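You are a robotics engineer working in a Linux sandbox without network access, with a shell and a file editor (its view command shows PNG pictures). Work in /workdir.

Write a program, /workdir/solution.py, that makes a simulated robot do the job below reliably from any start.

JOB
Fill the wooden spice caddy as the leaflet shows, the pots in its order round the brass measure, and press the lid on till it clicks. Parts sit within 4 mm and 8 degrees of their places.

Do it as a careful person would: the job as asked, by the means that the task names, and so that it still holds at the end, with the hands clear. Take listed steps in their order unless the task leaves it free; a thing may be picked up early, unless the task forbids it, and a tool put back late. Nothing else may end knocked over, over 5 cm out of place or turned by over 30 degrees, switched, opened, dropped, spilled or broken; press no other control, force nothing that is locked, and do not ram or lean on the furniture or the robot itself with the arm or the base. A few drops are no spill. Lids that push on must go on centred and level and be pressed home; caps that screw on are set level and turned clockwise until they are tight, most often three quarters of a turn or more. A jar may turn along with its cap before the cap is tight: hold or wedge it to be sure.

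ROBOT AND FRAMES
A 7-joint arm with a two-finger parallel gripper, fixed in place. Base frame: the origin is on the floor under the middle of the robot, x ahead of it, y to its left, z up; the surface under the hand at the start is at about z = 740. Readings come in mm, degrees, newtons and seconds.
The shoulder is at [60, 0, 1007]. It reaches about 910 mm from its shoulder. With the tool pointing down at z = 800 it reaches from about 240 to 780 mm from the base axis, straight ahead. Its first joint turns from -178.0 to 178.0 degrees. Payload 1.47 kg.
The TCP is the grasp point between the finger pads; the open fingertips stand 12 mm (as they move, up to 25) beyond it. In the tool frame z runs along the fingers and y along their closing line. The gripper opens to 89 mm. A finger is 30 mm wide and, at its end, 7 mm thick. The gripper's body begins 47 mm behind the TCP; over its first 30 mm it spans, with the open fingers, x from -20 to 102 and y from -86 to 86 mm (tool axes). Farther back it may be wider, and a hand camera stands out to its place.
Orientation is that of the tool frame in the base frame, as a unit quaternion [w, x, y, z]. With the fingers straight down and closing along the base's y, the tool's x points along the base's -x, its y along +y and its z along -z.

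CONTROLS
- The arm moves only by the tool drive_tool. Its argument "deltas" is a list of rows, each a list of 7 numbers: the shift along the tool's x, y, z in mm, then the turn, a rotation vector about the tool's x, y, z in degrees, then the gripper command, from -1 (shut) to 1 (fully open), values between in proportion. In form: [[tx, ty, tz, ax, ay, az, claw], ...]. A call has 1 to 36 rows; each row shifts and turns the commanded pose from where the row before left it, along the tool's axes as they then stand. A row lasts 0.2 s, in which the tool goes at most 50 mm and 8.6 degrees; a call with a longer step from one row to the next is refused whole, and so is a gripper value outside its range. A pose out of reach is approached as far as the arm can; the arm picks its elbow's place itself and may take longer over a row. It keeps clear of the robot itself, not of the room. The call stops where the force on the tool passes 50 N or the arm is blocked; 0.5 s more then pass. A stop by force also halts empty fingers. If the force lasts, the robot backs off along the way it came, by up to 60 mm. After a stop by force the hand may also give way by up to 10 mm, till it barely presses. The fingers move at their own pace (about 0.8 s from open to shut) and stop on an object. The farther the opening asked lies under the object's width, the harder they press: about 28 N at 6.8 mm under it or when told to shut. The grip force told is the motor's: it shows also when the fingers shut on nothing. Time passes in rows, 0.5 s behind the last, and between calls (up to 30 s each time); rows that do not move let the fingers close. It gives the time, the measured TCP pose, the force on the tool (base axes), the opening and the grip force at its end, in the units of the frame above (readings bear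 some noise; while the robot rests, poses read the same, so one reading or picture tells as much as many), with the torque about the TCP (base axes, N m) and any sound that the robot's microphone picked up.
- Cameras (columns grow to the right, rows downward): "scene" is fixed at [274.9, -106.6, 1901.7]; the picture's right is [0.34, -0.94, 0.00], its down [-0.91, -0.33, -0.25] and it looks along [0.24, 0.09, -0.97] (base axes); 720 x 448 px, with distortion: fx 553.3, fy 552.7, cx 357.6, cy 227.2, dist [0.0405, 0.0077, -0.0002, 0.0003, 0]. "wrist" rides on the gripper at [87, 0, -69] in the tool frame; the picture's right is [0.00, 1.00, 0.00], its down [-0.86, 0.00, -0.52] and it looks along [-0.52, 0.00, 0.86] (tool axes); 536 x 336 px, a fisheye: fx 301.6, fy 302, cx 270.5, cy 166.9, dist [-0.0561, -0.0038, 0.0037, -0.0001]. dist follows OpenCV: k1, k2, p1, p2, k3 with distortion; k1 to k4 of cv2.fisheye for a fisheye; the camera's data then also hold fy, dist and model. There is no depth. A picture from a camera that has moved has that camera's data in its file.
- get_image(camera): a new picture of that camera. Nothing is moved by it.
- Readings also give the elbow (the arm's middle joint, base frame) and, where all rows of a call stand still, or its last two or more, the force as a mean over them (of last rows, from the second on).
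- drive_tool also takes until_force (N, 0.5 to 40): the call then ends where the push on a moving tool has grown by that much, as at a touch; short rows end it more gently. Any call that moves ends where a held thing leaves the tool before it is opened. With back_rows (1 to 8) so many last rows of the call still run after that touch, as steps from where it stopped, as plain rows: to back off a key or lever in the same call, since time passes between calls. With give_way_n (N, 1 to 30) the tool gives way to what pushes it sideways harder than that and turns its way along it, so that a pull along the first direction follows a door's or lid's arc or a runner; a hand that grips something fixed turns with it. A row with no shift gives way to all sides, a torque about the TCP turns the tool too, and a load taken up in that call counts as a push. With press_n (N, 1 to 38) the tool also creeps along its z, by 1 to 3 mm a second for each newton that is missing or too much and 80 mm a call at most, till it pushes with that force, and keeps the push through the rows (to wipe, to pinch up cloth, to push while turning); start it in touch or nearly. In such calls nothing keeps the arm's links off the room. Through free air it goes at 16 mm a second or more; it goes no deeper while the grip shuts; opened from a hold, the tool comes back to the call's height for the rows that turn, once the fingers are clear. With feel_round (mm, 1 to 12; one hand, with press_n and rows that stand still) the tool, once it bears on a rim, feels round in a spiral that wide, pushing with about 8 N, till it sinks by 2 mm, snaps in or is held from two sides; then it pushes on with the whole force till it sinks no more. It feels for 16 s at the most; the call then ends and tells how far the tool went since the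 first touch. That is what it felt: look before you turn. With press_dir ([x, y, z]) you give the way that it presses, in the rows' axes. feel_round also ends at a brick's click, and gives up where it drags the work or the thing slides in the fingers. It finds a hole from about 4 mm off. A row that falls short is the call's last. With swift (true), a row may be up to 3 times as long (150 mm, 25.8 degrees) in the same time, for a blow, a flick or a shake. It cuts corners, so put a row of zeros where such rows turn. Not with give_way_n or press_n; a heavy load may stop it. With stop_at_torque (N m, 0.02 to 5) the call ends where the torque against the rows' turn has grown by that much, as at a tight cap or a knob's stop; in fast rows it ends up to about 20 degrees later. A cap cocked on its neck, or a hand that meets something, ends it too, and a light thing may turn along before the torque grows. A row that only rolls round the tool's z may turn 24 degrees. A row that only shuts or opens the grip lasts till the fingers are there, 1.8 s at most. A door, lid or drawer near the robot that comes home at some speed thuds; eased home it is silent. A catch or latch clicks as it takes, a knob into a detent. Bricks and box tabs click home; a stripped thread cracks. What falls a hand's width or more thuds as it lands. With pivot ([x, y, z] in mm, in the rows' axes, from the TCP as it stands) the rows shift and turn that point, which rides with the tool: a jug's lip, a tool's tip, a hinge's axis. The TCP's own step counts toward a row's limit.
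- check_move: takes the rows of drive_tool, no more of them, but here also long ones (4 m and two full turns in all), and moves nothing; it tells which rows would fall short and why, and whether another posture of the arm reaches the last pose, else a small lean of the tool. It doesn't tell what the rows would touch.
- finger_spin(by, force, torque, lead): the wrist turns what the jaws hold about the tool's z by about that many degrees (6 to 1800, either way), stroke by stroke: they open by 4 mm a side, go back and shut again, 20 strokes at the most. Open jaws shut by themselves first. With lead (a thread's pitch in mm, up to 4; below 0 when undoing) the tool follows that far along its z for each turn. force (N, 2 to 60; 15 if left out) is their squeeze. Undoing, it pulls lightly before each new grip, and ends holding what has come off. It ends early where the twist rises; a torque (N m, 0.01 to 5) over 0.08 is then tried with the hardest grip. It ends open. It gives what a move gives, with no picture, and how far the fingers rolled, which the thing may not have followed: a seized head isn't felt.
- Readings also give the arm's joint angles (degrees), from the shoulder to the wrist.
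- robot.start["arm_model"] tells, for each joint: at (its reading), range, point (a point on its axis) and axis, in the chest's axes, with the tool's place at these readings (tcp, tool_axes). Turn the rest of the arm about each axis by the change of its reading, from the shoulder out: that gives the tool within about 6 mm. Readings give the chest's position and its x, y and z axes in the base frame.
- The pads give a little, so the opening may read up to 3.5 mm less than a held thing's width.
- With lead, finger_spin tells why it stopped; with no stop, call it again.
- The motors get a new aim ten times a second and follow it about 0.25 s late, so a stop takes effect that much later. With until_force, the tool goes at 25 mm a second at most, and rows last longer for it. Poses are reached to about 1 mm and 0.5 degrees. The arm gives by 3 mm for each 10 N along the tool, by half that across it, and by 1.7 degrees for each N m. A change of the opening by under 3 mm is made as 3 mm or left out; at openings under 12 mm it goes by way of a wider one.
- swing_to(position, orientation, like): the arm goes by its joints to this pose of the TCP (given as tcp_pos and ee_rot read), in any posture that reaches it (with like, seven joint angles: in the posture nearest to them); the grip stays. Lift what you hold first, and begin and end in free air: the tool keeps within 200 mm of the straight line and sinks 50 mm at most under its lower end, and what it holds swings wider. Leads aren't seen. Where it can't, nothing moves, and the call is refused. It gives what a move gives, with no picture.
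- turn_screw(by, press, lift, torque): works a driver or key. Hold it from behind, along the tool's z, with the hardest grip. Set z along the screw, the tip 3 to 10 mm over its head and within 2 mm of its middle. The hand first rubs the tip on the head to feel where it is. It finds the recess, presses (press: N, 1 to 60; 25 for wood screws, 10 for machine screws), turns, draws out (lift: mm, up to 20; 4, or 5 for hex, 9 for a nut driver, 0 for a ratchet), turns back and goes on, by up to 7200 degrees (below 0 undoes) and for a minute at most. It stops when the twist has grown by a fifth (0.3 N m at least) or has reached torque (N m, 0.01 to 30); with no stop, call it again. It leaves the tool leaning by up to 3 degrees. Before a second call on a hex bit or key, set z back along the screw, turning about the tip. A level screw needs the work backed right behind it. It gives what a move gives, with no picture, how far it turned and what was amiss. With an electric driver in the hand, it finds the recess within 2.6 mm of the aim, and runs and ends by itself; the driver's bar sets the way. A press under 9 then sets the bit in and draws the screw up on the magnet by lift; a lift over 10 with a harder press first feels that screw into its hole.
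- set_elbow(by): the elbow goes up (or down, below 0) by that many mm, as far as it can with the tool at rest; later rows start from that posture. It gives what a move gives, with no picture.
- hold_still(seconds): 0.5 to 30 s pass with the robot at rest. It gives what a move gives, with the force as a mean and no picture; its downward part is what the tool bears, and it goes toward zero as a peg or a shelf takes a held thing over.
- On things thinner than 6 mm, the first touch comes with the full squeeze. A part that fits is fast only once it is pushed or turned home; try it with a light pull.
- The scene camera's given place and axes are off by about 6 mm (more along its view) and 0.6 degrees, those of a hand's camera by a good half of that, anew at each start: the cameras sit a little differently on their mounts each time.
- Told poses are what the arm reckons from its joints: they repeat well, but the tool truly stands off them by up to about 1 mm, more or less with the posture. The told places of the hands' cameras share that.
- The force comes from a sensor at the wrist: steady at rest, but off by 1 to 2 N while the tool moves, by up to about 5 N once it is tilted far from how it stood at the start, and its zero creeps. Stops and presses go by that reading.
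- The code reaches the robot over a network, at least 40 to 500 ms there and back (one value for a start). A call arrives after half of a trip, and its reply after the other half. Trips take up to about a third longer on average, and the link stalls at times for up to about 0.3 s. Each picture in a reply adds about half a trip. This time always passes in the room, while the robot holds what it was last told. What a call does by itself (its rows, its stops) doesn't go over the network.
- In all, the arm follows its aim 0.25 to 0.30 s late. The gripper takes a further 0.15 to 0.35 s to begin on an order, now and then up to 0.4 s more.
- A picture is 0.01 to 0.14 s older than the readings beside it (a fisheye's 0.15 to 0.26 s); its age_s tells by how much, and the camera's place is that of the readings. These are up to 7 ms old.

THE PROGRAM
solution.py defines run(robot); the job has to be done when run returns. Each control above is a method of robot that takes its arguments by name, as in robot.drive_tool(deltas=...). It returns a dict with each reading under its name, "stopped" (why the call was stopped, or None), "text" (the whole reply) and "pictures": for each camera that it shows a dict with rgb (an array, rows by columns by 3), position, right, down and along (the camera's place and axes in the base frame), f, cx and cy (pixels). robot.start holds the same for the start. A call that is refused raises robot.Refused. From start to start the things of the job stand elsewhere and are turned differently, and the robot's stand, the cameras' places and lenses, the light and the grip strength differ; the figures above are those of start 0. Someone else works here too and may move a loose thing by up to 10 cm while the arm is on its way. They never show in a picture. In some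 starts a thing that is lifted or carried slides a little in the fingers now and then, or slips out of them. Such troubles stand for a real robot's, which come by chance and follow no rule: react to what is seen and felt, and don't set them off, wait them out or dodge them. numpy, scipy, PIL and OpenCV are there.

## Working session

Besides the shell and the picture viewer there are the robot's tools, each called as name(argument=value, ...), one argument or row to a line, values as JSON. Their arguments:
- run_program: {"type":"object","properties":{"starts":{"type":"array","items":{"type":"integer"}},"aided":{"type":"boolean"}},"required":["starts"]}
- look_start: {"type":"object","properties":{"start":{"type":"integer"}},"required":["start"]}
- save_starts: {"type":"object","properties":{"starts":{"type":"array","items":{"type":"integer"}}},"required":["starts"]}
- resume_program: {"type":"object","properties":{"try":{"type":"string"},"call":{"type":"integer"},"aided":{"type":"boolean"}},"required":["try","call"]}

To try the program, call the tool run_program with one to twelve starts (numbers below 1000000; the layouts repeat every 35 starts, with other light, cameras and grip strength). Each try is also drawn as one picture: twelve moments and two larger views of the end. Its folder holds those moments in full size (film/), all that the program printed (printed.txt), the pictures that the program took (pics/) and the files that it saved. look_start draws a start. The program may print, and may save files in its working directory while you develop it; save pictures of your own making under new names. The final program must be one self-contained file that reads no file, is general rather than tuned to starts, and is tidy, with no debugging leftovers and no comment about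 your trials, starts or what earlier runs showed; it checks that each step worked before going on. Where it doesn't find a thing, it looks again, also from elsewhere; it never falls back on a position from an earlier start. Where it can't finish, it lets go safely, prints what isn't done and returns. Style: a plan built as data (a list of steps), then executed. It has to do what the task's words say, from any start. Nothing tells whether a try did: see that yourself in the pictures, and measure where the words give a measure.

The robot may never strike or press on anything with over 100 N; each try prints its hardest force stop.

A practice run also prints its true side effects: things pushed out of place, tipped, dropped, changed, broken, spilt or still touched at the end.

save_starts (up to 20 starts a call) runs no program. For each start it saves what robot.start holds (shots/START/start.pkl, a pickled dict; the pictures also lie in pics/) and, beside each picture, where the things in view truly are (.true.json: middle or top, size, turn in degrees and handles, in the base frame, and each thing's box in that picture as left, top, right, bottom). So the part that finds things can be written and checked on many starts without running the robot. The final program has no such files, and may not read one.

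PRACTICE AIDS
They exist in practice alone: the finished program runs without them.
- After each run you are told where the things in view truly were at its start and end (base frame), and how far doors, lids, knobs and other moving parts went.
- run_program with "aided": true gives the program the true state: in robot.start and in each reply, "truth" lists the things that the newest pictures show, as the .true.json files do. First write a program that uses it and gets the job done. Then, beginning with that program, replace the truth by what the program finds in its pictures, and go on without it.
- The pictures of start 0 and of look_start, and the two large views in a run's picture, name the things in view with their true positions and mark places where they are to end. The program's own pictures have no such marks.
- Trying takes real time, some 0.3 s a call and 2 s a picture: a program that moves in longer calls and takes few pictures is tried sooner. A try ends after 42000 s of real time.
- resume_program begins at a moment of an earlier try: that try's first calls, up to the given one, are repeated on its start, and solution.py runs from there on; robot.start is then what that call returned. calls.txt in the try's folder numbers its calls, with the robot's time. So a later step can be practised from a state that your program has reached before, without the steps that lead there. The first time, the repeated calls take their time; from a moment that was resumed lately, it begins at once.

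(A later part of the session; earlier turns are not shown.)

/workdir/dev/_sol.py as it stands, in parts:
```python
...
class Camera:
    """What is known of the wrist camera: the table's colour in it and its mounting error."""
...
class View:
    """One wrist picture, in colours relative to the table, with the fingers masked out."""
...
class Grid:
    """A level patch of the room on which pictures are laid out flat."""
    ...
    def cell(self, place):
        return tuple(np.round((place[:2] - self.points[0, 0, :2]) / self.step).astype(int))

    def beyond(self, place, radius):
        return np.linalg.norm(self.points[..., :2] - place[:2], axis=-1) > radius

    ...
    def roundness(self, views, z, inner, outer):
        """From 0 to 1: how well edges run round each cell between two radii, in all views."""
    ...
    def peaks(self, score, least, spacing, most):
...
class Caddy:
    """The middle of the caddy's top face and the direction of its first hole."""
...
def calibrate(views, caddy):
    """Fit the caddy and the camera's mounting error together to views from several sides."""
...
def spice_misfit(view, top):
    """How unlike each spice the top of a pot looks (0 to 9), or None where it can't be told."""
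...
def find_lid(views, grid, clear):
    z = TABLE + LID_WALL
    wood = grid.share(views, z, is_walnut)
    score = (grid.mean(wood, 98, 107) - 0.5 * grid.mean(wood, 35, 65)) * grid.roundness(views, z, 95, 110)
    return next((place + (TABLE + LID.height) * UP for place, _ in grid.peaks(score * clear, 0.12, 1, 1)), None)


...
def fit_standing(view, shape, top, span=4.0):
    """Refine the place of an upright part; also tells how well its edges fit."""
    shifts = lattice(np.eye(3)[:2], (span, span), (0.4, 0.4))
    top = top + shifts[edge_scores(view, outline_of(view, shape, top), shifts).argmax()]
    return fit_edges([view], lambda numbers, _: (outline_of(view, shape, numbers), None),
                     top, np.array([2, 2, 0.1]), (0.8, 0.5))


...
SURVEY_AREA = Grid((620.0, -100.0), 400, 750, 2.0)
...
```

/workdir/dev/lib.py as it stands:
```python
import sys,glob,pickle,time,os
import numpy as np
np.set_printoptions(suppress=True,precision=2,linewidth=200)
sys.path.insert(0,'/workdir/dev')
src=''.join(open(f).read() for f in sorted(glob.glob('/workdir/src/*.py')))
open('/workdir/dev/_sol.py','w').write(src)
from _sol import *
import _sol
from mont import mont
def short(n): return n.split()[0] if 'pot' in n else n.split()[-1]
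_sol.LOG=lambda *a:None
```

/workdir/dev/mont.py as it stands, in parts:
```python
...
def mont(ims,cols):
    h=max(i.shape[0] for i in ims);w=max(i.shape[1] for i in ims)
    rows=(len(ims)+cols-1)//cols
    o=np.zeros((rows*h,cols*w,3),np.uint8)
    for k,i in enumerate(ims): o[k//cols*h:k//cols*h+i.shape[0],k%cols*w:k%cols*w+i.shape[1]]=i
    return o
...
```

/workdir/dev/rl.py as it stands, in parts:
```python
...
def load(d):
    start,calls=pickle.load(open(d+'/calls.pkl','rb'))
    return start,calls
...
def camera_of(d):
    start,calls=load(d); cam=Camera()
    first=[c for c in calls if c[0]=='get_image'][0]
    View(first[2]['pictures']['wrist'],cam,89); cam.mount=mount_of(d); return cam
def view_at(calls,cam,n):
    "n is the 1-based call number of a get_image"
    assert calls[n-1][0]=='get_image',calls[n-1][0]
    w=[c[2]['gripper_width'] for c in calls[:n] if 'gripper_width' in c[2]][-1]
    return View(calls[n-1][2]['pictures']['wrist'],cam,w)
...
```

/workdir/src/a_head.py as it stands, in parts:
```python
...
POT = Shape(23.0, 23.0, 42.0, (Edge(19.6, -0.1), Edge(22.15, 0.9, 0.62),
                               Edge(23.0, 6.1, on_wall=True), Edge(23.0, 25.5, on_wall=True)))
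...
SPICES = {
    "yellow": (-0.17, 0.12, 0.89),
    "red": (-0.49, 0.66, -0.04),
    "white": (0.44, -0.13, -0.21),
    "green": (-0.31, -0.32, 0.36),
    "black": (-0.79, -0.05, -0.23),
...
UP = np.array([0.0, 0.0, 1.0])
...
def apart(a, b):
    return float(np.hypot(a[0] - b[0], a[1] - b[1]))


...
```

View /workdir/viz/a.png

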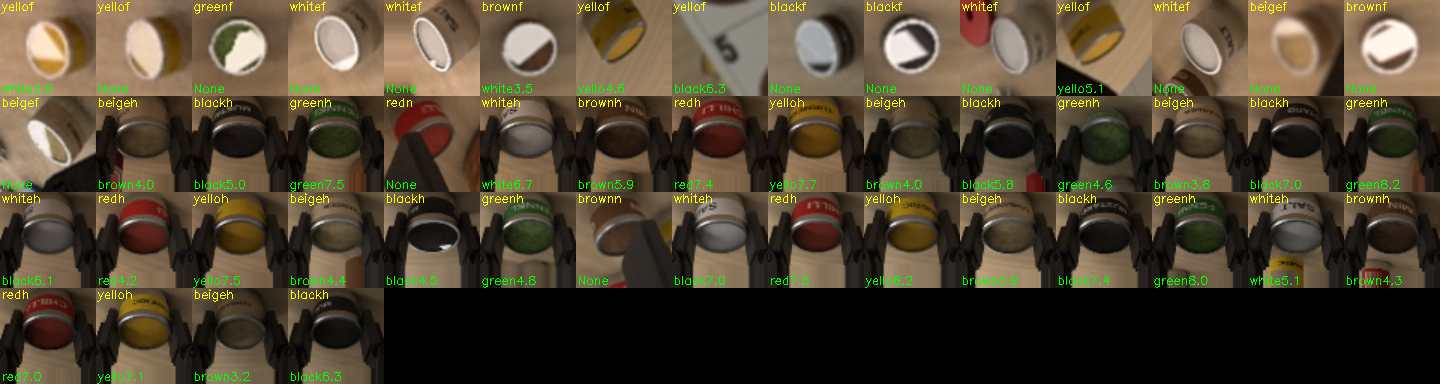

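```bash
cd /workdir; cat > dev/t12.py <<'EOF'
from rl import *
d='runs/013_start2'; start,calls=load(d); cam=camera_of(d)
v=view_at(calls,cam,78); c=np.array([727,203,782.])
for step in (1.0,2.0):
    g=Grid(c,143,143,step)
    a=g.roundness([v],782,18.5,24); b=g.roundness([v],782,3,9)
    print(step,a[g.cell(c)],b[g.cell(c)],g.peaks(a-np.maximum(b,0),0.1,40,5),spice_misfit(v,c), find_lid([v],g,g.beyond(np.array([652,-1,0]),196)))
print(fit_standing(v,POT,c))
d='runs/007_start15'
log=pickle.load(open(d+'/explore.pkl','rb')); T={short(t['name']):t for l in log for t in l['truth'] if 'docker' not in t['name']}
cam=Camera(); V=lambda tag:[View(l['pictures']['wrist'],cam,89) for l in log if l['tag']==tag and 'wrist' in l['pictures']]
sv=V('survey'); cal=V('cal')
c,m,sup=calibrate(cal+sv[2:],Caddy(np.r_[T['caddy']['centre'][:2],774.],T['caddy']['yaw']-90)); cam.mount=m
sv=V('survey'); g=SURVEY_AREA; z=782
score=g.roundness(sv,z,18.5,24)-np.maximum(g.roundness(sv,z,3,9),0)
for p,val in g.peaks(score*g.beyond(c.top,119),0.2,40,25):
    near=min(T,key=lambda k:apart(T[k]['centre'],p)); top=p+z*UP
    ms=[spice_misfit(v,top) for v in sv]
    print(p[:2],round(val,2),near,round(apart(T[near]['centre'],p)),[None if m is None else (list(SPICES)[m.argmin()],round(m.min(),1)) for m in ms],[round(fit_standing(v,POT,top)[1],2) for v in sv])
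print(T['measure']['centre'],T['brown']['centre'])
cv2.imwrite('viz/a.png',mont([v.lens['rgb'][...,::-1] for v in sv],2))
EOF
python3 dev/t12.py
```

```text
1.0 0.5878666 0.034234494 [(array([646., 201.,   0.]), 0.7028994560241699), (array([727., 201.,   0.]), 0.630972683429718), (array([619.,  66.,   0.]), 0.3987751305103302), (array([584., 304.,   0.]), 0.3520185649394989), (array([812., 111.,   0.]), 0.2334313690662384)] [9.   9.   0.38 9.   9.   8.31 9.  ] None
2.0 0.5039917 0.03989287 [(array([646., 202.,   0.]), 0.6846214532852173), (array([726., 200.,   0.]), 0.5745825171470642), (array([620.,  68.,   0.]), 0.47906944155693054), (array([584., 304.,   0.]), 0.37899264693260193), (array([812., 110.,   0.]), 0.2570330798625946)] [9.   9.   0.38 9.   9.   8.31 9.  ] None
(array([727.26, 201.07, 782.08]), np.float64(0.75))
[588. -48.] 0.77 red 1 [('red', np.float64(4.2)), ('red', np.float64(0.3)), ('red', np.float64(0.7)), ('red', np.float64(1.6))] [np.float64(0.74), np.float64(0.83), np.float64(0.51), np.float64(0.7)]
[ 412. -366.] 0.74 black 2 [('black', np.float64(0.6)), None, ('black', np.float64(0.4)), ('black', np.float64(0.2))] [np.float64(0.72), np.float64(0.66), np.float64(0.83), np.float64(0.73)]
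[ 436. -150.] 0.7 yellow 3 [('yellow', np.float64(0.7)), ('yellow', np.float64(0.5)), ('yellow', np.float64(1.2)), None] [np.float64(0.46), np.float64(0.52), np.float64(0.76), np.float64(0.0)]
[ 816. -118.] 0.68 green 3 [('green', np.float64(0.3)), ('green', np.float64(0.2)), ('green', np.float64(0.8)), ('green', np.float64(1.1))] [np.float64(0.62), np.float64(0.56), np.float64(0.62), np.float64(0.66)]
[ 436. -262.] 0.62 brown 4 [None, None, None, None] [np.float64(0.0), np.float64(0.0), np.float64(0.74), np.float64(0.0)]
[ 724. -148.] 0.61 white 3 [('white', np.float64(0.1)), ('white', np.float64(0.1)), ('white', np.float64(0.3)), ('white', np.float64(0.7))] [np.float64(0.66), np.float64(0.58), np.float64(0.77), np.float64(0.68)]
[710. -52.] 0.54 beige 4 [('beige', np.float64(0.2)), ('beige', np.float64(0.2)), ('beige', np.float64(0.2)), ('beige', np.float64(0.4))] [np.float64(0.5), np.float64(0.74), np.float64(0.7), np.float64(0.79)]
[704. 372.] 0.51 handle 207 [('yellow', np.float64(9.0)), ('yellow', np.float64(9.0)), None, None] [np.float64(0.27), np.float64(0.36), np.float64(0.0), np.float64(0.0)]
[682. 532.] 0.42 spacer 364 [('red', np.float64(3.4)), None, None, None] [np.float64(0.47), np.float64(0.52), np.float64(0.0), np.float64(0.0)]
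[ 328. -454.] 0.37 measure 7 [('beige', np.float64(8.4)), None, None, None] [np.float64(0.46), np.float64(0.5), np.float64(0.52), np.float64(0.31)]
[812. 360.] 0.35 handle 218 [('brown', np.float64(4.6)), ('brown', np.float64(4.9)), None, None] [np.float64(0.36), np.float64(0.3), np.float64(0.0), np.float64(0.0)]
[716.  56.] 0.35 ring 20 [('red', np.float64(5.7)), ('red', np.float64(3.3)), ('red', np.float64(6.6)), None] [np.float64(0.36), np.float64(0.25), np.float64(0.32), np.float64(0.36)]
[556. 456.] 0.32 wheel 286 [('white', np.float64(2.3)), ('white', np.float64(2.2)), None, None] [np.float64(0.63), np.float64(0.5), np.float64(0.0), np.float64(0.0)]
[ 796. -512.] 0.3 leaflet 124 [('brown', np.float64(2.3)), ('brown', np.float64(1.8)), None, ('brown', np.float64(1.2))] [np.float64(0.5), np.float64(0.48), np.float64(0.0), np.float64(0.57)]
[ 930. -694.] 0.3 leaflet 285 [None, ('beige', np.float64(1.5)), None, None] [np.float64(0.55), np.float64(0.48), np.float64(0.0), np.float64(0.0)]
[ 846. -612.] 0.28 leaflet 199 [('brown', np.float64(5.4)), ('brown', np.float64(5.3)), None, None] [np.float64(0.57), np.float64(0.5), np.float64(0.0), np.float64(0.23)]
[610. 236.] 0.28 spacer 72 [('black', np.float64(7.2)), ('black', np.float64(7.3)), ('black', np.float64(5.7)), None] [np.float64(0.46), np.float64(0.47), np.float64(0.44), np.float64(0.0)]
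[ 956. -760.] 0.28 lid 352 [None, None, None, None] [np.float64(0.0), np.float64(0.37), np.float64(0.0), np.float64(0.0)]
[ 832. -300.] 0.27 leaflet 122 [('brown', np.float64(4.5)), ('brown', np.float64(4.4)), None, ('white', np.float64(1.1))] [np.float64(0.6), np.float64(0.5), np.float64(0.0), np.float64(0.34)]
[650. 448.] 0.27 spacer 278 [('white', np.float64(2.4)), ('white', np.float64(2.1)), None, None] [np.float64(0.64), np.float64(0.62), np.float64(0.0), np.float64(0.0)]
[ 922. -558.] 0.26 leaflet 151 [('beige', np.float64(1.6)), ('beige', np.float64(1.5)), None, None] [np.float64(0.41), np.float64(0.42), np.float64(0.0), np.float64(0.0)]
[ 612. -694.] 0.26 lid 5 [None, None, ('brown', np.float64(7.8)), ('beige', np.float64(8.4))] [np.float64(0.0), np.float64(0.0), np.float64(0.44), np.float64(0.41)]
[ 820. -412.] 0.25 leaflet 53 [('brown', np.float64(2.9)), ('brown', np.float64(2.9)), None, ('brown', np.float64(4.9))] [np.float64(0.49), np.float64(0.49), np.float64(0.0), np.float64(0.48)]
[792. 504.] 0.25 handle 348 [None, None, None, None] [np.float64(0.26), np.float64(0.27), np.float64(0.0), np.float64(0.0)]
[ 844. -458.] 0.25 leaflet 52 [('brown', np.float64(6.4)), ('brown', np.float64(5.9)), None, None] [np.float64(0.4), np.float64(0.47), np.float64(0.0), np.float64(0.07)]
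[329.0, -461.0, 760.0] [439.0, -260.0, 761.0]
```

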